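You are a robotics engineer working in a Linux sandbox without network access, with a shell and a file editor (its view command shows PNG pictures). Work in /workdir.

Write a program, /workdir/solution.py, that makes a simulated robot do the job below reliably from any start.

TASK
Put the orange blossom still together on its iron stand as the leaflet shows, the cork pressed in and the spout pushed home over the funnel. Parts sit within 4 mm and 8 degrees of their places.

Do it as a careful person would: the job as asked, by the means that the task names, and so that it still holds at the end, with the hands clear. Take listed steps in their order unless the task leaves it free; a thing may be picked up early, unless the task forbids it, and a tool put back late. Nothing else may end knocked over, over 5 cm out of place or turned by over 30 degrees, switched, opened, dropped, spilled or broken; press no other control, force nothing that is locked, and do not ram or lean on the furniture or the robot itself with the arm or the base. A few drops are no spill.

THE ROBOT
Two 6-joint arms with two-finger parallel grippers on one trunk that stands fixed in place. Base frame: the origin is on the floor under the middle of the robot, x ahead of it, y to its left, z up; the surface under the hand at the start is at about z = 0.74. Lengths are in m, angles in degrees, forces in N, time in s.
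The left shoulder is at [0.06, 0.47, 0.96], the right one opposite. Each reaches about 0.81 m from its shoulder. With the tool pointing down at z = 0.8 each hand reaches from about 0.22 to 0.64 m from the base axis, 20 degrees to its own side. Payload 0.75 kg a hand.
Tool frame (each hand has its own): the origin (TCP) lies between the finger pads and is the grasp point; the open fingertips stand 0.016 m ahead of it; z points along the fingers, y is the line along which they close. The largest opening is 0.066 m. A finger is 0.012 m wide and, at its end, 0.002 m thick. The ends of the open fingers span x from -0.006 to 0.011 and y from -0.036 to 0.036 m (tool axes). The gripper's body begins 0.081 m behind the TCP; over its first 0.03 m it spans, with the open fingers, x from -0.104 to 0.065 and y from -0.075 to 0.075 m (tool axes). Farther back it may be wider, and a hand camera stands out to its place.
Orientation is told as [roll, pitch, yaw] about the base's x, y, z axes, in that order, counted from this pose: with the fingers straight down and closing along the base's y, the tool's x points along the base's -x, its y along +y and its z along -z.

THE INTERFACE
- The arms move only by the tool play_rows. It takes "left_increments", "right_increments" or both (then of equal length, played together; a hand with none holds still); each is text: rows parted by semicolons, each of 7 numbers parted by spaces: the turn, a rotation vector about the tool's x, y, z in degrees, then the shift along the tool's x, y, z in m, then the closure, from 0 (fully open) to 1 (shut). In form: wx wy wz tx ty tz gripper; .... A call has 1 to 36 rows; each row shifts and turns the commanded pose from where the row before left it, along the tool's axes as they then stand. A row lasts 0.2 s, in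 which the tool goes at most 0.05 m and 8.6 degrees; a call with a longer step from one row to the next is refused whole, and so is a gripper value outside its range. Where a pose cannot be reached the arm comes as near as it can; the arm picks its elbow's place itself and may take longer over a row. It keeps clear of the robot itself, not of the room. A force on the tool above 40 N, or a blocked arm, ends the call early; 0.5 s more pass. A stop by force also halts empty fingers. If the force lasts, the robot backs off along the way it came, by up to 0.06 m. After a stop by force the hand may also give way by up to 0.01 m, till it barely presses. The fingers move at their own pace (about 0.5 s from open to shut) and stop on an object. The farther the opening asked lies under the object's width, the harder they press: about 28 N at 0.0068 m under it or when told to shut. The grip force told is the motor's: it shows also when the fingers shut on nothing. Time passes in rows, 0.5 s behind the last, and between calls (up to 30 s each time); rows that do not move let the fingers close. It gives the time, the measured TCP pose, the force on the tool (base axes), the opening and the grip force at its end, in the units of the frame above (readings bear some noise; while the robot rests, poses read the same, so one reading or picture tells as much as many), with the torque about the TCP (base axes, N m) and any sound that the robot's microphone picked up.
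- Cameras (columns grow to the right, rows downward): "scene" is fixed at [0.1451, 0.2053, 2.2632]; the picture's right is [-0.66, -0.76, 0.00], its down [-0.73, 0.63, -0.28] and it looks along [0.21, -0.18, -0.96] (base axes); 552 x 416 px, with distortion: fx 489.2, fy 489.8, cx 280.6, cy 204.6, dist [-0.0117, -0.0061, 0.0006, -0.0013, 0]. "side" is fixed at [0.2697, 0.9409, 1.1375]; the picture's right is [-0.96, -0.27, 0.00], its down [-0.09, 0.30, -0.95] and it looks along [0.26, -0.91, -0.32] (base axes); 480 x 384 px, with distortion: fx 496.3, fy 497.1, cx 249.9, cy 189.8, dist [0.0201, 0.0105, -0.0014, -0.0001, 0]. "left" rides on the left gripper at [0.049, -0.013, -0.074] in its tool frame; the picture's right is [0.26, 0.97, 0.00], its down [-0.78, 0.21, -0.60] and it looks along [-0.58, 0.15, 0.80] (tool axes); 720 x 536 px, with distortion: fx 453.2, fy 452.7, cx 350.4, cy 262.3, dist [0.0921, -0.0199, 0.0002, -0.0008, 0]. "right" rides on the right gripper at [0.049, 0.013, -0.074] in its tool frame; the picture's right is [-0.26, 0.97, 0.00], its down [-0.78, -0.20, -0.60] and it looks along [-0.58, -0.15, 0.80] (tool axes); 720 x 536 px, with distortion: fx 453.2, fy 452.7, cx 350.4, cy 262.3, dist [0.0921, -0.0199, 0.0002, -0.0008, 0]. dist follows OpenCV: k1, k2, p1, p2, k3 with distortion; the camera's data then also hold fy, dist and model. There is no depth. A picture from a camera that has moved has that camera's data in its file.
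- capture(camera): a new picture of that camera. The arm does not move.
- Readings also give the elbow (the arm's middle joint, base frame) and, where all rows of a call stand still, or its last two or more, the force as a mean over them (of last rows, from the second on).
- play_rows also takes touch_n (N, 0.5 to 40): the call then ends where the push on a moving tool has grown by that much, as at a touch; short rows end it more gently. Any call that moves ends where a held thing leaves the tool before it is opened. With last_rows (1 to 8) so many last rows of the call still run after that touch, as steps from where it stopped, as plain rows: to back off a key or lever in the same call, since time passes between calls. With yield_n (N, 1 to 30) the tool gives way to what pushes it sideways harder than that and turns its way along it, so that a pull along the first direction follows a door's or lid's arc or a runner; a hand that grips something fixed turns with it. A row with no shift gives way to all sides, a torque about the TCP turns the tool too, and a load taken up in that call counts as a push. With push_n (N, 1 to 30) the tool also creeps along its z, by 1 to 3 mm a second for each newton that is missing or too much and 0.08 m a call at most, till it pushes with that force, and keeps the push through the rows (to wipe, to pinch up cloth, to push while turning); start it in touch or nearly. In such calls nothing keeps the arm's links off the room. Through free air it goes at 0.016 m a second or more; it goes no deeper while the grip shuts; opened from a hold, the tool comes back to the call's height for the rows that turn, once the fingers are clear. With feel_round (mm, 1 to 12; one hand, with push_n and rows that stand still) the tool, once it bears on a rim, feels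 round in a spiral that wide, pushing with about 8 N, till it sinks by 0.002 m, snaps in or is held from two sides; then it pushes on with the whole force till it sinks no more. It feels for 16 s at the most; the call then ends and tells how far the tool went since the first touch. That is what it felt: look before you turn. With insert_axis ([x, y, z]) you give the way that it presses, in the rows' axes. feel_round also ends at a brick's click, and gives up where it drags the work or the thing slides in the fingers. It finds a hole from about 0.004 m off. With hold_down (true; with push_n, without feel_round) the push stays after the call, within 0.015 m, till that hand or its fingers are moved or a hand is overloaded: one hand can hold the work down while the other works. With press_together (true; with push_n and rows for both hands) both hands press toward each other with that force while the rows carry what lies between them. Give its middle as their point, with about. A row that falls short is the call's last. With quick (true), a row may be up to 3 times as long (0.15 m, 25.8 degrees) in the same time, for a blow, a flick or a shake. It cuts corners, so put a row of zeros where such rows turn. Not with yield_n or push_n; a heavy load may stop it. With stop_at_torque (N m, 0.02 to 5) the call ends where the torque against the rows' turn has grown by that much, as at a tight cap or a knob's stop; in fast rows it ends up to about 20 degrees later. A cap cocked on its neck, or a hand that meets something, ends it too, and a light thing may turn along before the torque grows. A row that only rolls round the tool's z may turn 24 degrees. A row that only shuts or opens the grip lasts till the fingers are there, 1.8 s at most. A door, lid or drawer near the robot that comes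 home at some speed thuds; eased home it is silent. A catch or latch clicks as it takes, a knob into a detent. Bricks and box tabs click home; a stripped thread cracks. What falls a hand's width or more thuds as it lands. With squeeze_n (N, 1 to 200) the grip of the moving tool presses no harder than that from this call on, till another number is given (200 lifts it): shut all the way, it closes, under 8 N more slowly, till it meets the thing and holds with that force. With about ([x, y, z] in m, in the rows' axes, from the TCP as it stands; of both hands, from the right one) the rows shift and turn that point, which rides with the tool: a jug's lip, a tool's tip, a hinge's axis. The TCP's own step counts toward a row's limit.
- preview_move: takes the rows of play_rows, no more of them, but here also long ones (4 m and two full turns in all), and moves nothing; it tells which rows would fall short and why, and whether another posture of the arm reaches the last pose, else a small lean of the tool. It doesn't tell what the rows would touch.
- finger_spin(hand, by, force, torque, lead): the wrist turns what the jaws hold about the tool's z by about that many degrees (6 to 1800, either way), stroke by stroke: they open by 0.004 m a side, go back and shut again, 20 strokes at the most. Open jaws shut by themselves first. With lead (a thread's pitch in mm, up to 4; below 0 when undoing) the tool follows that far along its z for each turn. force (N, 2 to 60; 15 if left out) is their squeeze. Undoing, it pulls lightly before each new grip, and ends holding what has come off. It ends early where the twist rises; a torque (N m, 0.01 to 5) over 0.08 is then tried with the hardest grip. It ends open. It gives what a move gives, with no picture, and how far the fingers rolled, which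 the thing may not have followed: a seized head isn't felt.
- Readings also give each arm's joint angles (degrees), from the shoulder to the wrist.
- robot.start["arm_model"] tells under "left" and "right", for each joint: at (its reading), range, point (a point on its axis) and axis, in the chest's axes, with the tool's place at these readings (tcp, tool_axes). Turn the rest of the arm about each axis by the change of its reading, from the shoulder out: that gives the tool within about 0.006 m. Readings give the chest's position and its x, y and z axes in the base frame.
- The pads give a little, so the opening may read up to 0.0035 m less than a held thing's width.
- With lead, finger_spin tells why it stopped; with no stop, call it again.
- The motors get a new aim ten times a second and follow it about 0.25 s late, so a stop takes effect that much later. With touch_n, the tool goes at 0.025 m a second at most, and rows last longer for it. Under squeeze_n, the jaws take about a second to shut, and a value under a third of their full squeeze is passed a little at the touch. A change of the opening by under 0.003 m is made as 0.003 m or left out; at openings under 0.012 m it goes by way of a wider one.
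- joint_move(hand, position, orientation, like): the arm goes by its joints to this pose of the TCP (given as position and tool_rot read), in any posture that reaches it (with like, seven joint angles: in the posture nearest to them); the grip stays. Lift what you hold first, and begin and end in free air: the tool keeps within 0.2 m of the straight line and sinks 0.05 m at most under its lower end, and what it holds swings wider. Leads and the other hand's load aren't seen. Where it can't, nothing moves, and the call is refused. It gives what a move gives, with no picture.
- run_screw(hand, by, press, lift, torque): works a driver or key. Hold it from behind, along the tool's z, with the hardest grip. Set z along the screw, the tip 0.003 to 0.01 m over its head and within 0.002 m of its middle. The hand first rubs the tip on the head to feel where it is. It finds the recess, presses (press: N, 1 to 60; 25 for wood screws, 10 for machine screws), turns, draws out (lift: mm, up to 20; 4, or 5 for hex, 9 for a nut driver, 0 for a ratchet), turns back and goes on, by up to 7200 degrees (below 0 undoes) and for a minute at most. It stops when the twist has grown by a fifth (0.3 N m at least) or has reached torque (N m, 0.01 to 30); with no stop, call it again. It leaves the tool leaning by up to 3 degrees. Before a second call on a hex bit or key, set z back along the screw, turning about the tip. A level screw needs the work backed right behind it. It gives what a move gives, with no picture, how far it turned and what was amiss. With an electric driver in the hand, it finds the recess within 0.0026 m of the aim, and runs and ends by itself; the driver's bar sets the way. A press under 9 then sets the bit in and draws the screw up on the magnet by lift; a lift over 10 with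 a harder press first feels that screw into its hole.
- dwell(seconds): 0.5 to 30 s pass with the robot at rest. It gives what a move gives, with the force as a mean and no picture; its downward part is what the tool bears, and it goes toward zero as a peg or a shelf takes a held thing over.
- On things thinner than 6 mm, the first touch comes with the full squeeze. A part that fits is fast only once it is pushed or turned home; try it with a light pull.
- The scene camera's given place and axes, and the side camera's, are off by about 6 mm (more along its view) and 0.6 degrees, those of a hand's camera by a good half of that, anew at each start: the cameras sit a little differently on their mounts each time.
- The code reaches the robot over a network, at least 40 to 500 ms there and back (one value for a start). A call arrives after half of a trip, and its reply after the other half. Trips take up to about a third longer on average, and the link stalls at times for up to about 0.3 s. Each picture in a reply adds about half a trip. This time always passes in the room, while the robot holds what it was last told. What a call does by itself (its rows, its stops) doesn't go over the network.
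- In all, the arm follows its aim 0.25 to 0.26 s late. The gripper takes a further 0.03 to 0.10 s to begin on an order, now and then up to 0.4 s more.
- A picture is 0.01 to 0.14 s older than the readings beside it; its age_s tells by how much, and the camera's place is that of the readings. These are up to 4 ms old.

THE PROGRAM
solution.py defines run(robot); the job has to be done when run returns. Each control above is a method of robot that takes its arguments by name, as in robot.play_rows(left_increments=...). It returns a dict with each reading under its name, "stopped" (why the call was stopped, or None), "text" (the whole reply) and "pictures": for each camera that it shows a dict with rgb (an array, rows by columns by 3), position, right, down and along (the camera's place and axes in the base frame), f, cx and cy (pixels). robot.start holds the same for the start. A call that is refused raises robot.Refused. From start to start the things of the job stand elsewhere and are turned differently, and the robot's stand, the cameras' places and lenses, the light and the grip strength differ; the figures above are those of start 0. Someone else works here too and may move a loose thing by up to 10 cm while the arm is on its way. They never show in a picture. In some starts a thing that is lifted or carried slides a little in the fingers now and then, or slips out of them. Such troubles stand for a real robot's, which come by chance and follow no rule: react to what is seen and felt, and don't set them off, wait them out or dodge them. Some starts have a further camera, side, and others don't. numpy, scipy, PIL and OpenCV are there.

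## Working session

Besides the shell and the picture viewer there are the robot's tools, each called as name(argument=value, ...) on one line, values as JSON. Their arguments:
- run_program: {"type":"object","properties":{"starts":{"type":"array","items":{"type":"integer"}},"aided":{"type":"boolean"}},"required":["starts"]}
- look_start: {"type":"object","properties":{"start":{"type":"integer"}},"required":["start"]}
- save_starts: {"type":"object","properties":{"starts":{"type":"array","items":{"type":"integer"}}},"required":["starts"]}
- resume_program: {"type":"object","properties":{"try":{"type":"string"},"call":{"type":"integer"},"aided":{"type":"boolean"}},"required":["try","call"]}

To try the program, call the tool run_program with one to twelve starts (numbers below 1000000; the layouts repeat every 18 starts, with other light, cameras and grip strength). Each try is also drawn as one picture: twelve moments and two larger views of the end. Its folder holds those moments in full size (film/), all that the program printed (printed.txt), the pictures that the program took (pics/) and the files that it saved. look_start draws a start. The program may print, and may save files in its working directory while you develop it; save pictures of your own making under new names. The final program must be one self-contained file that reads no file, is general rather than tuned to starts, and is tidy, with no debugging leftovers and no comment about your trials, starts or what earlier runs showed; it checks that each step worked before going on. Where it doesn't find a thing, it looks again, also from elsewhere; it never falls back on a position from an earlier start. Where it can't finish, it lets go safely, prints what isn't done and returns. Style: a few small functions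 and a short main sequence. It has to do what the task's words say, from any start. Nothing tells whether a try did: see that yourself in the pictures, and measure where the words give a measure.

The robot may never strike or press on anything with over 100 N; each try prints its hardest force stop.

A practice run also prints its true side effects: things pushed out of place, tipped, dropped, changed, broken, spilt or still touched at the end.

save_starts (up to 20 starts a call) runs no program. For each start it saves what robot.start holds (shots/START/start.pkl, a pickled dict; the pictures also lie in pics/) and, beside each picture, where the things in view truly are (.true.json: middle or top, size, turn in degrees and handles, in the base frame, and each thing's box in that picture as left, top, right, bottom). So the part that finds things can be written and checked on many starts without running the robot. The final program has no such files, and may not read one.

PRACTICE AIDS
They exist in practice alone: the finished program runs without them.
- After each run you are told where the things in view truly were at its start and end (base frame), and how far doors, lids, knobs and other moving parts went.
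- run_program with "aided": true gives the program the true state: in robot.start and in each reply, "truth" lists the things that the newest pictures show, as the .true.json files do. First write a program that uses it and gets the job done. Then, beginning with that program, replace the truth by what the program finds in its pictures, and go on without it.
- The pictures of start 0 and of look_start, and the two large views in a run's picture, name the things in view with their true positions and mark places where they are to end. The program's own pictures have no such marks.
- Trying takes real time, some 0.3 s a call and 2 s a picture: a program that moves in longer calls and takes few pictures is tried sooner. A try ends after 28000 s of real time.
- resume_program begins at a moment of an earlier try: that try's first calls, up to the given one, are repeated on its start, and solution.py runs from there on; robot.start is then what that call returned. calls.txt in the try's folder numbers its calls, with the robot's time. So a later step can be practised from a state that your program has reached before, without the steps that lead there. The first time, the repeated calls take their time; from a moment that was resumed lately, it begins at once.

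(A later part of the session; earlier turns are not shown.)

View /workdir/v/o.png

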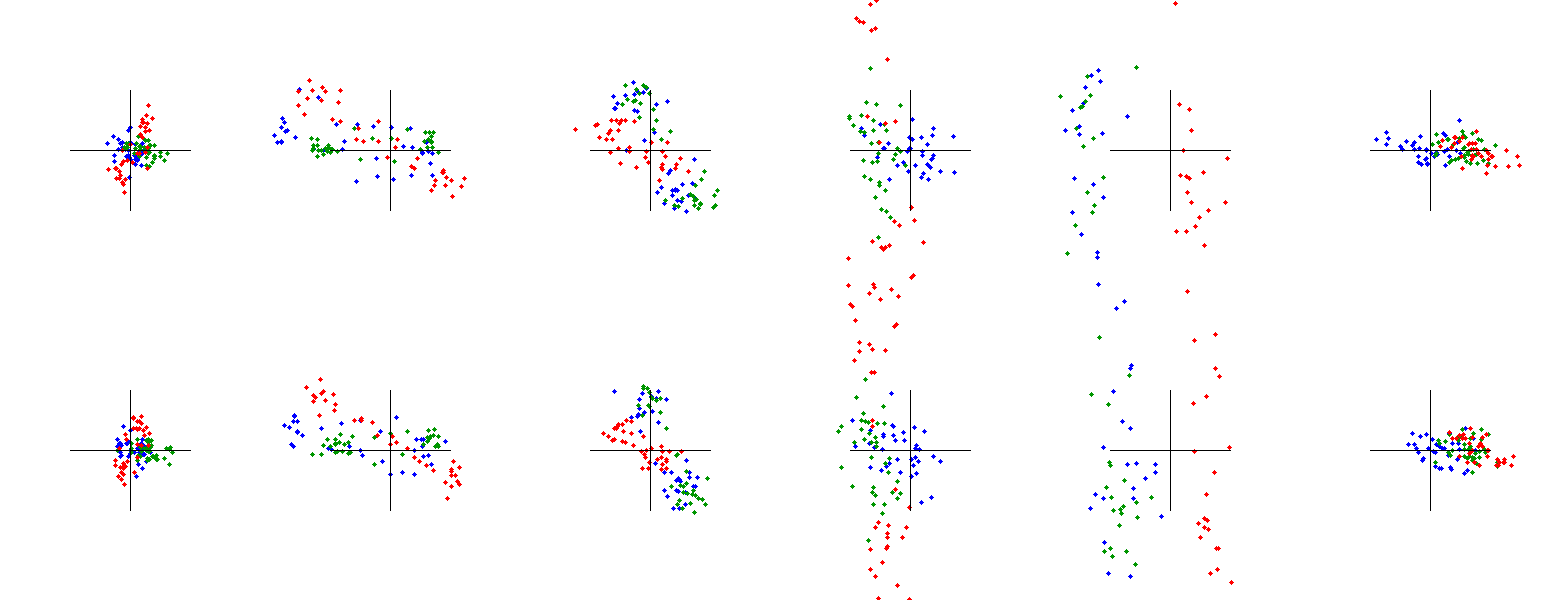

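```bash
cd /workdir && ls -la . src dev d && wc -l src/*.py dev/*.py && cat src/a_head.py src/b_shape.py
```

```text
.:
total 60
drwxr-xr-x 10 agent agent 4096 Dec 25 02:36 .
drwxr-xr-x 22 root  root  4096 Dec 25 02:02 ..
drwxr-xr-x  2 agent agent 4096 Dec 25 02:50 d
drwxr-xr-x  2 agent agent 4096 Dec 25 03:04 dev
-rw-r--r--  1 agent agent  647 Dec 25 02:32 dump.py
-rw-r--r--  1 agent agent  803 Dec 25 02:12 mont.py
drwxr-xr-x  2 agent agent 4096 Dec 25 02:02 pics
drwxr-xr-x 18 agent agent 4096 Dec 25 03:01 runs
drwxr-xr-x 20 agent agent 4096 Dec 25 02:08 shots
-rw-r--r--  1 agent agent 6731 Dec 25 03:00 solution.py
drwxr-xr-x  2 agent agent 4096 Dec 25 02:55 src
drwxr-xr-x  3 agent agent 4096 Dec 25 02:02 start0
-rw-r--r--  1 agent agent  697 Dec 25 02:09 truth.py
drwxr-xr-x  2 agent agent 4096 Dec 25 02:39 v

d:
total 228140
drwxr-xr-x  2 agent agent      4096 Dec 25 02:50 .
drwxr-xr-x 10 agent agent      4096 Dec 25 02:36 ..
-rw-r--r--  1 agent agent     23463 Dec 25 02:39 cams0.pkl
-rw-r--r--  1 agent agent     20687 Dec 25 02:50 cams1.pkl
-rw-r--r--  1 agent agent 159913419 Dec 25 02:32 db.pkl
-rw-r--r--  1 agent agent     96763 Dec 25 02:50 err.pkl
-rw-r--r--  1 agent agent      6109 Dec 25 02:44 mounts.pkl
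-rw-r--r--  1 agent agent      1951 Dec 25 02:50 par.json
-rw-r--r--  1 agent agent    375640 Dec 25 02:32 s10_00_all.png
-rw-r--r--  1 agent agent    451749 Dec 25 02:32 s10_01_boiler.png
-rw-r--r--  1 agent agent    462656 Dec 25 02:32 s10_02_pan.png
-rw-r--r--  1 agent agent    517998 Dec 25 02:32 s10_03_pan.png
-rw-r--r--  1 agent agent    448106 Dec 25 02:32 s10_04_ring.png
-rw-r--r--  1 agent agent    445726 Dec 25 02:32 s10_05_disc.png
-rw-r--r--  1 agent agent    547768 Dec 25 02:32 s10_06_disc.png
-rw-r--r--  1 agent agent    473278 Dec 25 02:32 s10_07_pipe.png
-rw-r--r--  1 agent agent    468468 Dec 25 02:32 s10_08_stand.png
-rw-r--r--  1 agent agent    534949 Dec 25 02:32 s10_09_lid.png
-rw-r--r--  1 agent agent    616157 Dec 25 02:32 s10_10_bottle.png
-rw-r--r--  1 agent agent    565740 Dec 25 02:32 s10_11_cooler.png
-rw-r--r--  1 agent agent    571775 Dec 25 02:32 s10_12_cooler.png
-rw-r--r--  1 agent agent    583185 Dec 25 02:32 s10_13_cooler.png
-rw-r--r--  1 agent agent    574904 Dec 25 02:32 s10_14_stand.png
-rw-r--r--  1 agent agent    579413 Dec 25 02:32 s10_15_stand.png
-rw-r--r--  1 agent agent    368297 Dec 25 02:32 s13_00_all.png
-rw-r--r--  1 agent agent    514099 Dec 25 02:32 s13_01_boiler.png
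-rw-r--r--  1 agent agent    481479 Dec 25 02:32 s13_02_pan.png
-rw-r--r--  1 agent agent    546660 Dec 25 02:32 s13_03_disc.png
-rw-r--r--  1 agent agent    525751 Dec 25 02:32 s13_04_pipe.png
-rw-r--r--  1 agent agent    564810 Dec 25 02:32 s13_05_stand.png
-rw-r--r--  1 agent agent    479463 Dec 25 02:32 s13_06_grip.png
-rw-r--r--  1 agent agent    475941 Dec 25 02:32 s13_07_grip.png
-rw-r--r--  1 agent agent    473480 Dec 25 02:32 s13_08_grip.png
-rw-r--r--  1 agent agent    450664 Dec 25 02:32 s13_09_grip.png
-rw-r--r--  1 agent agent    437861 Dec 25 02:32 s13_10_grip.png
-rw-r--r--  1 agent agent    604742 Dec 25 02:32 s13_11_lid.png
-rw-r--r--  1 agent agent    551771 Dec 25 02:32 s13_12_stopper.png
-rw-r--r--  1 agent agent    564600 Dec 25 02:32 s13_13_funnel.png
-rw-r--r--  1 agent agent    624016 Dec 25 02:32 s13_14_funnel.png
-rw-r--r--  1 agent agent    601727 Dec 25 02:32 s13_15_bottle.png
-rw-r--r--  1 agent agent    612875 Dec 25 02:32 s13_16_bottle.png
-rw-r--r--  1 agent agent    589088 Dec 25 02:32 s13_17_cooler.png
-rw-r--r--  1 agent agent    587916 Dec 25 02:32 s13_18_cooler.png
-rw-r--r--  1 agent agent    601785 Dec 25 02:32 s13_19_cooler.png
-rw-r--r--  1 agent agent    559004 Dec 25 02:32 s13_20_grip.png
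-rw-r--r--  1 agent agent    558632 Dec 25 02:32 s13_21_grip.png
-rw-r--r--  1 agent agent    557583 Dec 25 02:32 s13_22_grip.png
-rw-r--r--  1 agent agent    547867 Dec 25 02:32 s13_23_grip.png
-rw-r--r--  1 agent agent    544047 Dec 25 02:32 s13_24_grip.png
-rw-r--r--  1 agent agent    358802 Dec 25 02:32 s14_00_all.png
-rw-r--r--  1 agent agent    450977 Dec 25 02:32 s14_01_boiler.png
-rw-r--r--  1 agent agent    483274 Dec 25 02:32 s14_02_pan.png
-rw-r--r--  1 agent agent    508252 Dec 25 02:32 s14_03_pan.png
-rw-r--r--  1 agent agent    477006 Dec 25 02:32 s14_04_ring.png
-rw-r--r--  1 agent agent    467001 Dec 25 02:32 s14_05_disc.png
-rw-r--r--  1 agent agent    519459 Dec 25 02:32 s14_06_pipe.png
-rw-r--r--  1 agent agent    545502 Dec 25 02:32 s14_07_stand.png
-rw-r--r--  1 agent agent    506771 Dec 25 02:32 s14_08_lid.png
-rw-r--r--  1 agent agent    587738 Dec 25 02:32 s14_09_bottle.png
-rw-r--r--  1 agent agent    541023 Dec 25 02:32 s14_10_cooler.png
-rw-r--r--  1 agent agent    543102 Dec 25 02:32 s14_11_cooler.png
-rw-r--r--  1 agent agent    556215 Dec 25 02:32 s14_12_cooler.png
-rw-r--r--  1 agent agent    535251 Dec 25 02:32 s14_13_stand.png
-rw-r--r--  1 agent agent    541046 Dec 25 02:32 s14_14_stand.png
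-rw-r--r--  1 agent agent    405760 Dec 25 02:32 s5_00_all.png
-rw-r--r--  1 agent agent    440676 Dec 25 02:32 s5_01_boiler.png
-rw-r--r--  1 agent agent    467968 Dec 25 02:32 s5_02_pan.png
-rw-r--r--  1 agent agent    508028 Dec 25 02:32 s5_03_pan.png
-rw-r--r--  1 agent agent    472966 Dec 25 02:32 s5_04_ring.png
-rw-r--r--  1 agent agent    458535 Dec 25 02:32 s5_05_disc.png
-rw-r--r--  1 agent agent    548950 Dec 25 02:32 s5_06_disc.png
-rw-r--r--  1 agent agent    448557 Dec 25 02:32 s5_07_pipe.png
-rw-r--r--  1 agent agent    495972 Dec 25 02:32 s5_08_stand.png
-rw-r--r--  1 agent agent    534757 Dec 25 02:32 s5_09_stand.png
-rw-r--r--  1 agent agent    506534 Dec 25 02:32 s5_10_lid.png
-rw-r--r--  1 agent agent    530223 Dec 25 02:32 s5_11_funnel.png
-rw-r--r--  1 agent agent    599775 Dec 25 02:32 s5_12_bottle.png
-rw-r--r--  1 agent agent    545254 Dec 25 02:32 s5_13_cooler.png
-rw-r--r--  1 agent agent    539400 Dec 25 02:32 s5_14_cooler.png
-rw-r--r--  1 agent agent    546867 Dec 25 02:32 s5_15_cooler.png
-rw-r--r--  1 agent agent    533747 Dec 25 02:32 s5_16_stand.png
-rw-r--r--  1 agent agent    440805 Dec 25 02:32 s6_00_all.png
-rw-r--r--  1 agent agent    566224 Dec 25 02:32 s6_01_boiler.png
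-rw-r--r--  1 agent agent    567559 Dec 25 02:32 s6_02_pan.png
-rw-r--r--  1 agent agent    591567 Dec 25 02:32 s6_03_disc.png
-rw-r--r--  1 agent agent    589392 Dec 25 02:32 s6_04_pipe.png
-rw-r--r--  1 agent agent    598792 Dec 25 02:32 s6_05_stand.png
-rw-r--r--  1 agent agent    526506 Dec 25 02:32 s6_06_grip.png
-rw-r--r--  1 agent agent    524814 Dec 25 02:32 s6_07_grip.png
-rw-r--r--  1 agent agent    520356 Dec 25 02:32 s6_08_grip.png
-rw-r--r--  1 agent agent    514511 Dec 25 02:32 s6_09_grip.png
-rw-r--r--  1 agent agent    499417 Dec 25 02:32 s6_10_grip.png
-rw-r--r--  1 agent agent    496601 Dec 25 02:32 s6_11_lid.png
-rw-r--r--  1 agent agent    532624 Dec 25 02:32 s6_12_stopper.png
-rw-r--r--  1 agent agent    400865 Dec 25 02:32 s6_13_stopper.png
-rw-r--r--  1 agent agent    420695 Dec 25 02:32 s6_14_funnel.png
-rw-r--r--  1 agent agent    511600 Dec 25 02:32 s6_15_funnel.png
-rw-r--r--  1 agent agent    465071 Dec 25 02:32 s6_16_bottle.png
-rw-r--r--  1 agent agent    517532 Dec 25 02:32 s6_17_bottle.png
-rw-r--r--  1 agent agent    470917 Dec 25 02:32 s6_18_cooler.png
-rw-r--r--  1 agent agent    484889 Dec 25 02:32 s6_19_cooler.png
-rw-r--r--  1 agent agent    491930 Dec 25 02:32 s6_20_cooler.png
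-rw-r--r--  1 agent agent    414434 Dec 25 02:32 s6_21_grip.png
-rw-r--r--  1 agent agent    400081 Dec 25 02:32 s6_22_grip.png
-rw-r--r--  1 agent agent    409420 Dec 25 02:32 s6_23_grip.png
-rw-r--r--  1 agent agent    389796 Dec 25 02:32 s6_24_grip.png
-rw-r--r--  1 agent agent    371289 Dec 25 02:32 s6_25_grip.png
-rw-r--r--  1 agent agent    536261 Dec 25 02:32 s8_00_boiler.png
-rw-r--r--  1 agent agent    590453 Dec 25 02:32 s8_01_boiler.png
-rw-r--r--  1 agent agent    582911 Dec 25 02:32 s8_02_pan.png
-rw-r--r--  1 agent agent    531687 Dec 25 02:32 s8_03_ring.png
-rw-r--r--  1 agent agent    580179 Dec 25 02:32 s8_04_ring.png
-rw-r--r--  1 agent agent    546973 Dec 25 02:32 s8_05_sieve.png
-rw-r--r--  1 agent agent    615673 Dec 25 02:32 s8_06_sieve.png
-rw-r--r--  1 agent agent    537095 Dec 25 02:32 s8_07_spout.png
-rw-r--r--  1 agent agent    571295 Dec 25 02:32 s8_08_spout.png
-rw-r--r--  1 agent agent    533880 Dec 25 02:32 s8_09_spout.png
-rw-r--r--  1 agent agent    556850 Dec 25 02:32 s8_10_spout.png
-rw-r--r--  1 agent agent    603702 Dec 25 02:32 s8_11_funnel.png
-rw-r--r--  1 agent agent    499572 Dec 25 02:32 s8_12_lid.png
-rw-r--r--  1 agent agent    570310 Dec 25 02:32 s8_13_lid.png
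-rw-r--r--  1 agent agent    495450 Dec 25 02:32 s8_14_cork.png
-rw-r--r--  1 agent agent    556790 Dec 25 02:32 s8_15_cork.png
-rw-r--r--  1 agent agent    504291 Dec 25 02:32 s8_16_sblock.png
-rw-r--r--  1 agent agent    501775 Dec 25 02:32 s8_17_fblock.png
-rw-r--r--  1 agent agent    506648 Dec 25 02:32 s8_18_bottle.png
-rw-r--r--  1 agent agent    602249 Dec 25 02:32 s8_19_bottle.png
-rw-r--r--  1 agent agent    565418 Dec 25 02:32 s8_20_cooler.png
-rw-r--r--  1 agent agent    552448 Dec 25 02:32 s8_21_cooler.png
-rw-r--r--  1 agent agent    555309 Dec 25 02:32 s8_22_cooler.png
-rw-r--r--  1 agent agent    542292 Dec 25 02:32 s8_23_stand.png
-rw-r--r--  1 agent agent    554290 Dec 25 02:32 s8_24_stand.png
-rw-r--r--  1 agent agent    356759 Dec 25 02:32 s9_00_all.png
-rw-r--r--  1 agent agent    561655 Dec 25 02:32 s9_01_boiler.png
-rw-r--r--  1 agent agent    579447 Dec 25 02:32 s9_02_pan.png
-rw-r--r--  1 agent agent    610875 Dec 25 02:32 s9_03_pan.png
-rw-r--r--  1 agent agent    583706 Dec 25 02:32 s9_04_ring.png
-rw-r--r--  1 agent agent    578624 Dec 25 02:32 s9_05_disc.png
-rw-r--r--  1 agent agent    644327 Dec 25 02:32 s9_06_disc.png
-rw-r--r--  1 agent agent    559803 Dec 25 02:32 s9_07_pipe.png
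-rw-r--r--  1 agent agent    602373 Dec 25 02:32 s9_08_stand.png
-rw-r--r--  1 agent agent    491404 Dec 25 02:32 s9_09_lid.png
-rw-r--r--  1 agent agent    599871 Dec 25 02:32 s9_10_bottle.png
-rw-r--r--  1 agent agent    528085 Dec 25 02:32 s9_11_cooler.png
-rw-r--r--  1 agent agent    546565 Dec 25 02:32 s9_12_cooler.png
-rw-r--r--  1 agent agent    568994 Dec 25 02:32 s9_13_cooler.png
-rw-r--r--  1 agent agent    521016 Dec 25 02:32 s9_14_stand.png
-rw-r--r--  1 agent agent    544793 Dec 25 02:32 s9_15_stand.png

dev:
total 104
drwxr-xr-x  2 agent agent 4096 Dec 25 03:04 .
drwxr-xr-x 10 agent agent 4096 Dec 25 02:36 ..
-rw-r--r--  1 agent agent 1426 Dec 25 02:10 base0.py
-rw-r--r--  1 agent agent 3415 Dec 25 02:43 calib.py
-rw-r--r--  1 agent agent 1302 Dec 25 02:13 kin0.py
-rw-r--r--  1 agent agent 5519 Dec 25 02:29 lib0.py
-rw-r--r--  1 agent agent 5578 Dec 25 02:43 models0.py
-rw-r--r--  1 agent agent  462 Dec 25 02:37 t1.py
-rw-r--r--  1 agent agent 2592 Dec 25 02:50 t10.py
-rw-r--r--  1 agent agent 1459 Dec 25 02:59 t11.py
-rw-r--r--  1 agent agent  880 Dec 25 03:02 t12.py
-rw-r--r--  1 agent agent 1117 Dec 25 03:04 t13.py
-rw-r--r--  1 agent agent 1121 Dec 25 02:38 t2.py
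-rw-r--r--  1 agent agent  805 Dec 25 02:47 t3.py
-rw-r--r--  1 agent agent  612 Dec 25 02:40 t4.py
-rw-r--r--  1 agent agent 1291 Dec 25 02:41 t5.py
-rw-r--r--  1 agent agent  680 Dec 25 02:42 t6.py
-rw-r--r--  1 agent agent 1716 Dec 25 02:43 t7.py
-rw-r--r--  1 agent agent 2819 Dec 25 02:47 t8.py
-rw-r--r--  1 agent agent  941 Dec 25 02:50 t9.py
-rw-r--r--  1 agent agent 1666 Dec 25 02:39 vis.py
-rw-r--r--  1 agent agent 1914 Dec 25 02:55 x1.py
-rw-r--r--  1 agent agent  538 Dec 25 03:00 x2.py
-rw-r--r--  1 agent agent 1126 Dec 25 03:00 xlib.py

src:
total 36
drwxr-xr-x  2 agent agent 4096 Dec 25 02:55 .
drwxr-xr-x 10 agent agent 4096 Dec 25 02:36 ..
-rw-r--r--  1 agent agent 2311 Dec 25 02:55 a_head.py
-rw-r--r--  1 agent agent 7020 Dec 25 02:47 b_shape.py
-rw-r--r--  1 agent agent 2756 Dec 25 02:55 c_kin.py
-rw-r--r--  1 agent agent 9454 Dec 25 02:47 d_view.py
   85 src/a_head.py
  131 src/b_shape.py
   57 src/c_kin.py
  184 src/d_view.py
   27 dev/base0.py
   57 dev/calib.py
   26 dev/kin0.py
  100 dev/lib0.py
   63 dev/models0.py
   11 dev/t1.py
   31 dev/t10.py
   23 dev/t11.py
   12 dev/t12.py
   15 dev/t13.py
   27 dev/t2.py
   15 dev/t3.py
    9 dev/t4.py
   19 dev/t5.py
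   16 dev/t6.py
   28 dev/t7.py
   47 dev/t8.py
   13 dev/t9.py
   29 dev/vis.py
   27 dev/x1.py
   10 dev/x2.py
   19 dev/xlib.py
 1081 total
"""Puts the orange blossom still together on its iron stand, in the leaflet's order."""
import itertools
from collections import namedtuple

import cv2
import numpy as np
from scipy.spatial.transform import Rotation

TABLE = 0.74
UP = np.array([0.0, 0.0, 1.0])


# ---------------------------------------------------------------- poses (4 x 4 matrices; m, degrees)

def unit(v):
    v = np.asarray(v, float)
    return v / (np.linalg.norm(v, axis=-1, keepdims=True) + 1e-12)


def norm(v):
    return float(np.linalg.norm(v))


def wrap(degrees):
    return (degrees + 180) % 360 - 180


def pose(p=(0, 0, 0), R=np.eye(3)):
    """A pose, or an array of them."""
    T = np.zeros(np.broadcast_shapes(np.shape(p)[:-1], R.shape[:-2]) + (4, 4))
    T[..., :3, :3], T[..., :3, 3], T[..., 3, 3] = R, p, 1
    return T


def turn(axis, degrees):
    """The pose that turns about the x, y or z axis (0, 1, 2)."""
    c, s = np.cos(np.radians(degrees)), np.sin(np.radians(degrees))
    i, j = (axis + 1) % 3, (axis + 2) % 3
    T = pose(np.zeros(np.shape(degrees) + (3,)))
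    T[..., i, i], T[..., i, j], T[..., j, i], T[..., j, j] = c, -s, s, c
    return T


def inv(T):
    return np.linalg.inv(T)


def apply(T, points):
    points = np.asarray(points, float)
    return points @ np.swapaxes(T[..., :3, :3], -1, -2) + (T[..., None, :3, 3] if T.ndim > 2 else T[:3, 3])


def shifted(T, by):
    return pose(T[..., :3, 3] + by, T[..., :3, :3])


def nudged(T, step):
    """T shifted by step[:3] and turned about its own origin by the rotation vector step[3:]."""
    return pose(T[:3, 3] + step[:3], cv2.Rodrigues(np.asarray(step[3:], float))[0] @ T[:3, :3])


def change(A, B):
    """The step that nudges pose A into pose B."""
    return np.r_[B[:3, 3] - A[:3, 3], Rotation.from_matrix(B[:3, :3] @ A[:3, :3].T).as_rotvec()]


def heading(v):
    return float(np.degrees(np.arctan2(v[1], v[0])))


def level(degrees):
    return turn(2, degrees)[:3, 0]


def angle(a, b):
    return float(np.degrees(np.arccos(np.clip(unit(a) @ unit(b), -1, 1))))


def frame(z, x=(1, 0, 0), p=(0, 0, 0)):
    """A pose with the given z axis, its x axis as near to x as can be."""
    z = unit(z)
    y = np.cross(z, x)
    y = unit(y if norm(y) > 1e-6 else np.cross(z, (0, 1, 0)))
    return pose(p, np.c_[np.cross(y, z), y, z])


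# ---------------------------------------------------------------- shapes

BACKGROUND, COPPER, BRASS, CORK, WOOD, IRON, TIN, GLASS, HAND = range(9)
# How each material looks: redness, warmth, darkness.
LOOKS = np.array([[0, 0, 0], [.28, .46, 0], [.14, .44, 0], [.15, .31, 0], [.21, .28, .15],
                  [.04, .08, .6], [.05, .1, 0], [-.03, -.05, .03], [.03, .06, .65]])
Lathe = namedtuple("Lathe", "profile stuff at")
Prism = namedtuple("Prism", "bottom top stuff")


def lathe(profile, stuff, at=(0, 0, 0), axis=(0, 0, 1)):
    """A turned piece; its profile (radius, height in mm) runs outward, up and back in."""
    return Lathe(np.array(profile, float) / 1000, stuff, frame(axis, p=np.array(at) / 1000))


def band(radius, height, thick):
    ring = [(radius - 1, height - thick / 2), (radius + .3, height - thick / 2), (radius + .3, height + thick / 2),
            (radius - 1, height + thick / 2)]
    return lathe(ring, BRASS)


def pipe(points, radius, stuff):
    """A bent tube through the points (mm)."""
    points = np.array(points, float)
    return [lathe([(radius, -.3), (radius, norm(b - a) + .3)], stuff, a, b - a) for a, b in zip(points, points[1:])]


def prism(outline, low, high, stuff):
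    """A convex slab over an anticlockwise outline (mm)."""
    bottom, top = (np.c_[outline, np.full(len(outline), z)] / 1000 for z in (low, high))
    return Prism(bottom, top, stuff)


class Shape:
    """Turned pieces and convex slabs, which can be hit by rays and tell where their edges show."""

    def __init__(self, *pieces):
        self.lathes = [p for p in pieces if isinstance(p, Lathe)]
        self.prisms = [p for p in pieces if isinstance(p, Prism)]
        self.planes = []
        seams = [s for p in self.lathes for s in self._circles(p)] + [s for p in self.prisms for s in self._ridges(p)]
        self.seams = np.vstack(seams)
        self.middle = (self.seams[:, :3].min(0) + self.seams[:, :3].max(0)) / 2
        self.radius = np.linalg.norm(self.seams[:, :3] - self.middle, axis=1).max() + 0.001

    @staticmethod
    def _seam(points, tangents, before, after, convex):
        """Rows of: point, tangent, the normals on both sides, convex or not, number along the seam."""
        n = len(points)
        return np.c_[points, *(np.broadcast_to(v, (n, 3)) for v in (tangents, before, after)),
                     np.full(n, convex), np.arange(n)]

    def _circles(self, piece):
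        steps = unit(np.diff(piece.profile, axis=0))
        for i, (r, z) in enumerate(piece.profile):
            a, b = steps[max(i - 1, 0)], steps[min(i, len(steps) - 1)]
            if r > 1e-4:
                phi = np.linspace(0, 2 * np.pi, int(2000 * np.pi * r), endpoint=False)
                out = np.c_[np.cos(phi), np.sin(phi), 0 * phi] @ piece.at[:3, :3].T
                axis = piece.at[:3, 2]
                yield self._seam(piece.at[:3, 3] + r * out + z * axis, np.cross(axis, out), a[1] * out - a[0] * axis,
                                 b[1] * out - b[0] * axis, a[0] * b[1] >= a[1] * b[0])

    def _ridges(self, piece):
        bottom, top = piece.bottom, piece.top
        following = np.roll(np.arange(len(top)), -1)
        sides = unit(np.cross(bottom[following] - bottom, top - bottom))
        up = unit(np.cross(top[1] - top[0], top[2] - top[1]))
        normals = np.vstack([sides, up, -up])
        self.planes.append((normals, (normals * np.vstack([bottom, top[0], bottom[0]])).sum(1)))
        for i, j in enumerate(following):
            for a, b, m, n in ((bottom[i], bottom[j], sides[i], -up), (top[i], top[j], sides[i], up),
                               (bottom[j], top[j], sides[i], sides[j])):
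                count = max(1, int(1000 * norm(b - a)))
                yield self._seam(a + np.outer((np.arange(count) + .5) / count, b - a), unit(b - a), m, n, True)

    def edges(self, eye, stride):
        """Outlines and creases as seen from eye, stride mm apart: points, tangents and outward directions."""
        s = self.seams[(self.seams[:, 13] + stride // 2) % stride == 0]
        front = [((eye - s[:, :3]) * s[:, k:k + 3]).sum(1) > 0 for k in (6, 9)]
        crease = (s[:, 6:9] * s[:, 9:12]).sum(1) < 0.6
        s = s[(front[0] != front[1]) & (s[:, 12] > 0) | front[0] & front[1] & crease]
        found = [np.c_[s[:, :6], unit(s[:, 6:9] + s[:, 9:12])]]
        for piece in self.lathes:
            x, y, z = apply(inv(piece.at), eye)
            for a, b in zip(piece.profile, piece.profile[1:]):
                dr, dz = unit(b - a)
                cosine = (dz * a[0] + dr * (z - a[1])) / (dz * np.hypot(x, y) + 1e-12)
                count = round(1000 * norm(b - a) / stride)
                if dz > 0.02 and abs(cosine) < 1 and count:
                    line = a + np.outer((np.arange(count) + .5) / count, b - a)
                    for phi in np.arctan2(y, x) + np.arccos(cosine) * np.array([1, -1]):
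                        plane = np.array([piece.at[:3, :2] @ [np.cos(phi), np.sin(phi)], piece.at[:3, 2]])
                        ways = np.r_[[dr, dz] @ plane, [dz, -dr] @ plane]
                        found.append(np.c_[piece.at[:3, 3] + line @ plane, np.tile(ways, (count, 1))])
        return np.vstack(found)

    def cast(self, eye, rays):
        """How far each unit ray from eye runs till it hits, and the material there."""
        far, stuff = np.full(len(rays), np.inf), np.zeros(len(rays), int)
        offset = self.middle - eye
        near = np.flatnonzero(offset @ offset - np.maximum(rays @ offset, 0) ** 2 < self.radius ** 2)
        if len(near):
            hits = [(self._hit_lathe(p, eye, rays[near]), p.stuff) for p in self.lathes]
            hits += [(self._hit_prism(*planes, eye, rays[near]), p.stuff) for p, planes in zip(self.prisms, self.planes)]
            depths = np.array([h[0] for h in hits])
            far[near] = depths.min(0)
            stuff[near] = np.array([h[1] for h in hits])[depths.argmin(0)]
        return far, stuff

    @staticmethod
    def _hit_lathe(piece, eye, rays):
        o, d = apply(inv(piece.at), eye), (rays @ piece.at[:3, :3]).T[:, :, None]
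        (r0, z0), (r1, z1) = piece.profile[:-1].T, piece.profile[1:].T
        z1 = np.where(abs(z1 - z0) < 1e-6, z0 + 1e-6, z1)
        slope = (r1 - r0) / (z1 - z0)
        r, dr = r0 + slope * (o[2] - z0), slope * d[2]
        a, b, c = d[0] ** 2 + d[1] ** 2 - dr ** 2, o[0] * d[0] + o[1] * d[1] - r * dr, o[0] ** 2 + o[1] ** 2 - r ** 2
        with np.errstate(all="ignore"):
            t = (-b + np.sqrt(b * b - a * c) * np.array([-1, 1])[:, None, None]) / a
            share = (o[2] + t * d[2] - z0) / (z1 - z0)
            return np.where((t > 0.005) & (share >= 0) & (share <= 1), t, np.inf).min((0, 2))

    @staticmethod
    def _hit_prism(normals, offsets, eye, rays):
        rate = rays @ normals.T + 1e-12
        t = (offsets - normals @ eye) / rate
        enter, leave = np.where(rate < 0, t, 0).max(1), np.where(rate > 0, t, np.inf).min(1)
        return np.where(enter < leave, enter, np.inf)
```

```bash
cd /workdir && cat src/c_kin.py src/d_view.py
```

```text
# ---------------------------------------------------------------- the arms' geometry

# Joint by joint: the axis it turns about and the link that follows it.
LINKS = ((2, (0, 0, 0)), (1, (0.06, 0, 0.3)), (1, (0, 0, 0.3)), (2, (0, 0, 0)), (1, (0, 0, 0)), (2, (0, 0, 0.1998)))
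UPPER_ARM, FOREARM, WRIST_TO_TCP = (norm(LINKS[i][1]) for i in (1, 2, 5))
BEND = np.degrees(np.arctan2(0.06, 0.3))
# The joint angles that are used: within the ranges, and away from a straight elbow or wrist.
LOWEST, HIGHEST = np.array([-110, -70, 24, -165, 12, -168]), np.array([110, 67, 150, 165, 122, 168])


def shoulder(side):
    return np.array([0.06, 0.47 * side, 0.96])


def links(side, joints):
    """The poses of the six joints and of the tool. Side is 1 for the left arm and -1 for the right."""
    joints = np.asarray(joints, float)
    T, poses = pose(shoulder(side)), []
    for i, (axis, link) in enumerate(LINKS):
        T = T @ turn(axis, joints[..., i] * (-side if axis == 2 else 1))
        poses.append(T)
        T = T @ pose(link)
    return np.stack([*poses, T], -3)


def joint_slopes(side, joints):
    """How the tool is nudged by a radian of each joint."""
    poses = links(side, joints)
    axes = np.array([T[:3, axis] * (-side if axis == 2 else 1) for T, (axis, _) in zip(poses, LINKS)])
    return np.c_[np.cross(axes, poses[6, :3, 3] - poses[:6, :3, 3]), axes].T


def joints_for(side, tool):
    """The joint angles for tool poses; out of reach, the elbow comes out straight."""
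    x, y, z = np.moveaxis(tool[..., :3, 3] - WRIST_TO_TCP * tool[..., :3, 2] - shoulder(side), -1, 0)
    d = np.sqrt(x * x + y * y + z * z)
    swing = np.degrees(np.arctan2(y, x))
    inner = np.arccos(np.clip((UPPER_ARM ** 2 + d * d - FOREARM ** 2) / (2 * UPPER_ARM * d), -1, 1))
    lift = np.degrees(np.arctan2(np.hypot(x, y), z) - inner) - BEND
    elbow = np.degrees(np.arccos(np.clip((d * d - UPPER_ARM ** 2 - FOREARM ** 2) / (2 * UPPER_ARM * FOREARM), -1, 1))) + BEND
    M = turn(1, -lift - elbow) @ turn(2, -swing) @ tool
    wrist = np.degrees([np.arctan2(M[..., 1, 2], M[..., 0, 2]), np.arccos(np.clip(M[..., 2, 2], -1, 1)),
                        np.arctan2(M[..., 2, 1], -M[..., 2, 0])])
    return np.stack([-side * swing, lift, elbow, -side * wrist[0], wrist[1], -side * wrist[2]], -1)


def pointing(azimuth, tilt, spin=0):
    """A tool that leans from straight down towards the azimuth, its camera on the lower side unless spun."""
    return turn(2, azimuth) @ turn(1, 180 - np.asarray(tilt, float)) @ turn(2, spin)


def between(A, B, shares):
    """Poses on the straight way from A to B."""
    steps = np.outer(shares, change(A, B))
    return pose(A[:3, 3] + steps[:, :3], Rotation.from_rotvec(steps[:, 3:]).as_matrix() @ A[:3, :3])

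# ---------------------------------------------------------------- fitting shapes to pictures

class Body:
    """A shape at a pose."""

    def __init__(self, shape, at):
        self.shape, self.at = shape, at

    def cast(self, eye, rays):
        return self.shape.cast(apply(inv(self.at), eye), rays @ self.at[:3, :3])


def tones(rgb):
    """Redness, warmth and darkness of colours."""
    r, g, b = np.moveaxis(rgb, -1, 0)
    y = (r + g) / 2
    return np.stack([(r - g) / (r + g + 20), (y - b) / (y + b + 20), -np.log((r + g + b) / 3 + 12) / 2], -1)


class View:
    """A picture without distortion and the pose of the camera that took it."""

    def __init__(self, picture):
        self.K = np.array([[picture["f"], 0, picture["cx"]], [0, picture.get("fy", picture["f"]), picture["cy"]], [0, 0, 1]])
        self.size = np.array(picture["rgb"].shape[1::-1])
        maps = cv2.initUndistortRectifyMap(self.K, np.array(picture.get("dist", np.zeros(5)), float), None, self.K,
                                           tuple(self.size), cv2.CV_32FC1)
        rgb = cv2.remap(np.float32(picture["rgb"]), *maps, cv2.INTER_CUBIC, borderMode=cv2.BORDER_REPLICATE)
        self.rgb = np.maximum(cv2.GaussianBlur(rgb, (0, 0), 0.6), 0)
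        self.at = frame(picture["along"], picture["right"], picture["position"])

    def project(self, points):
        p = apply(inv(self.at), points) @ self.K.T
        return p[..., :2] / np.maximum(p[..., 2:], 1e-3)

    def rays(self, pixels):
        return unit(np.c_[pixels, np.ones(len(pixels))] @ np.linalg.inv(self.K).T) @ self.at[:3, :3].T

    def inside(self, pixels, margin=8):
        return ((pixels > margin) & (pixels < self.size - 1 - margin)).all(-1)

    def colours(self, pixels):
        pixels = np.float32(pixels)
        return cv2.remap(self.rgb, pixels[..., 0], pixels[..., 1], cv2.INTER_LINEAR, borderMode=cv2.BORDER_REPLICATE)

    def cast(self, bodies, pixels):
        """Distance and material of the nearest of the bodies at each pixel."""
        hits = [b.cast(self.at[:3, 3], self.rays(pixels)) for b in bodies]
        far = np.array([h[0] for h in hits])
        stuff = np.array([h[1] for h in hits])[far.argmin(0), np.arange(len(pixels))]
        return far.min(0), np.where(np.isfinite(far.min(0)), stuff, BACKGROUND)


class Edges:
    """Points on the edges of some bodies that a view should show, with the step of tones due at each."""

    def __init__(self, view, bodies, others=(), apart=4):
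        self.view, self.bodies = view, bodies
        eye = view.at[:3, 3]
        found = [b.shape.edges(apply(inv(b.at), eye), max(1, round(1000 * apart * norm(apply(b.at, b.shape.middle) - eye)
                                                                   / view.K[0, 0]))) for b in bodies]
        self.owner = np.repeat(np.arange(len(bodies)), [len(f) for f in found])
        self.local = np.vstack(found)
        self.keep(view.inside(view.project(self.points())))
        proud = self.points() + 0.0003 * self.turned(6)
        everything = [*bodies, *others]
        self.keep(view.cast(everything, view.project(proud))[0] > np.linalg.norm(proud - eye, axis=1) - 0.0005)
        pixels, normals = self.pixels()
        before, after = (view.cast(everything, pixels + d * normals)[1] for d in (-1.0, 1.0))
        self.due = LOOKS[after] - LOOKS[before]
        self.keep((before != BACKGROUND) | (after != BACKGROUND))

    def keep(self, chosen):
        for name in ("owner", "local", "due"):
            if hasattr(self, name):
                setattr(self, name, getattr(self, name)[chosen])

    def turned(self, column):
        axes = np.array([b.at[:3, :3] for b in self.bodies])[self.owner]
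        return np.einsum("nij,nj->ni", axes, self.local[:, column:column + 3])

    def points(self):
        return self.turned(0) + np.array([b.at[:3, 3] for b in self.bodies])[self.owner]

    def pixels(self):
        """Where the points fall in the picture, and the edges' normals there."""
        points = self.points()
        pixels = self.view.project(points)
        along = unit(self.view.project(points + 1e-4 * self.turned(3)) - pixels)
        return pixels, np.c_[along[:, 1], -along[:, 0]]

    def search(self, reach):
        """For each point, the steps of colour within reach pixels across its edge: where, and how fitting."""
        pixels, normals = self.pixels()
        steps = np.arange(-reach - 2, reach + 3)
        lines = pixels[:, None] + steps[:, None] * normals[:, None]
        along = np.c_[-normals[:, 1], normals[:, 0]][:, None]
        rgb = sum(self.view.colours(lines + d * along) for d in (-1.5, 0, 1.5)) / 3
        slope = np.linalg.norm(rgb[:, 2:] - rgb[:, :-2], axis=2)
        a, b, c = slope[:, :-2], slope[:, 1:-1], slope[:, 2:]
        offset = steps[2:-2] + np.clip((a - c) / (2 * (a - 2 * b + c) - 1e-6), -.5, .5)
        tone = tones(rgb)
        merit = self.merit(tone[:, 4:] - tone[:, :-4]) * (b >= a) * (b > c) * b / (b + 3)
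        return pixels[:, None] + offset[..., None] * normals[:, None], merit

    def merit(self, step):
        """How well steps of tones (points x trials x 3) match those that are due, from 0 to 1."""
        size = np.linalg.norm(self.due, axis=1)[:, None]
        matched = np.clip(np.einsum("nkc,nc->nk", step, unit(self.due)) / (0.6 * size + 1e-6), 0, 1)
        contrast, known = (step * step).sum(2), np.minimum(size / 0.18, 1)
        return known * matched + (1 - known) * 0.8 * contrast / (contrast + 0.05 ** 2)

    def slopes(self):
        """How each point moves across its edge (pixels) as the camera, then each body, is nudged."""
        view, points = self.view, self.points()
        normals = self.pixels()[1]
        x, y, z = apply(inv(view.at), points).T
        n = normals * np.diag(view.K)[:2]
        push = (np.c_[n, -(n[:, 0] * x + n[:, 1] * y) / z] / z[:, None]) @ view.at[:3, :3].T
        J = np.zeros((len(points), 1 + len(self.bodies), 6))
        J[:, 0] = -np.c_[push, np.cross(points - view.at[:3, 3], push)]
        J[np.arange(len(points)), 1 + self.owner] = np.c_[push, np.cross(self.turned(0), push)]
        return J.reshape(len(points), -1)

    def pulls(self, places, merit, width):
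        """Each point's distance (pixels) to the steps found near it, and the trust in that."""
        pixels, normals = self.pixels()
        gaps = np.einsum("nkc,nc->nk", places - pixels[:, None], normals)
        weights = merit ** 2 * np.exp(-0.5 * (gaps / width) ** 2)
        total = weights.sum(1)
        return (weights * gaps).sum(1) / (total + 1e-9), total / (total + 0.1)


    def shifts(self, reach, count):
        """The best few shifts of the whole picture (pixels) that lay the points on fitting steps of colour."""
        pixels, normals = self.pixels()
        blur = max(1.0, reach / 24)
        tone = cv2.GaussianBlur(tones(self.view.rgb), (0, 0), blur)
        line = np.arange(-reach, reach + 1e-6, 1.5 * blur)
        grid = np.stack(np.meshgrid(line, line), -1).reshape(-1, 2)
        sides = [np.float32(pixels[:, None] + grid + d * blur * normals[:, None]) for d in (-1.5, 1.5)]
        before, after = (cv2.remap(tone, s[..., 0], s[..., 1], cv2.INTER_LINEAR, borderMode=cv2.BORDER_REPLICATE)
                         for s in sides)
        weights = np.minimum(np.linalg.norm(self.due, axis=1) + 0.15, 0.6)
        score = np.float32(weights @ self.merit(after - before) / weights.sum()).reshape(len(line), -1)
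        peaks = np.flatnonzero(score >= cv2.dilate(score, np.ones((5, 5), np.uint8)))
        return grid[peaks[np.argsort(-score.ravel()[peaks])[:count]]]


def spread(shift, degrees):
    """Standard deviations of a pose along and about the base's axes."""
    return np.r_[np.broadcast_to(shift, 3), np.radians(np.broadcast_to(degrees, 3))]


def refine(sights, priors, widths=(6, 4, 2.5, 1.5, 1)):
    """Moves the views and bodies that have priors (pose, spread) till their edges lie on those in the pictures.

    A sight is a view, the bodies to look for in it and others that may hide them."""
    free = list(priors)
    for width in widths:
        found = [e for e in (Edges(*sight, apart=max(4, width * 1.5)) for sight in sights) if len(e.local)]
        steps = [e.search(int(2 * width + 1)) for e in found]
        for _ in range(3):
            firmness = np.concatenate([priors[x][1] ** -2.0 for x in free])
            H, g = np.diag(firmness), firmness * np.concatenate([change(x.at, priors[x][0]) for x in free])
            for edges, step in zip(found, steps):
                gaps, trust = edges.pulls(*step, width)
                pick = np.array([[getattr(a, 'key', a) is x for x in free] for a in (edges.view, *edges.bodies)], float)
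                J = edges.slopes() @ np.kron(pick, np.eye(6))
                weighted = J.T * trust / (width + 0.5) ** 2
                H, g = H + weighted @ J, g + weighted @ gaps
            for x, step in zip(free, np.linalg.solve(H, g).reshape(-1, 6)):
                x.at = nudged(x.at, step)
    return np.linalg.inv(H)


def agreement(view, body, others=()):
    """The share of a body's edges that the picture bears out, and how many pixels of them should show."""
    edges = Edges(view, [body], others)
    if not len(edges.local):
        return 0.0, 0
    weights = np.minimum(np.linalg.norm(edges.due, axis=1) + 0.15, 0.6)
    return float(weights @ edges.pulls(*edges.search(3), 1.2)[1] / weights.sum()), 4 * len(weights)
```

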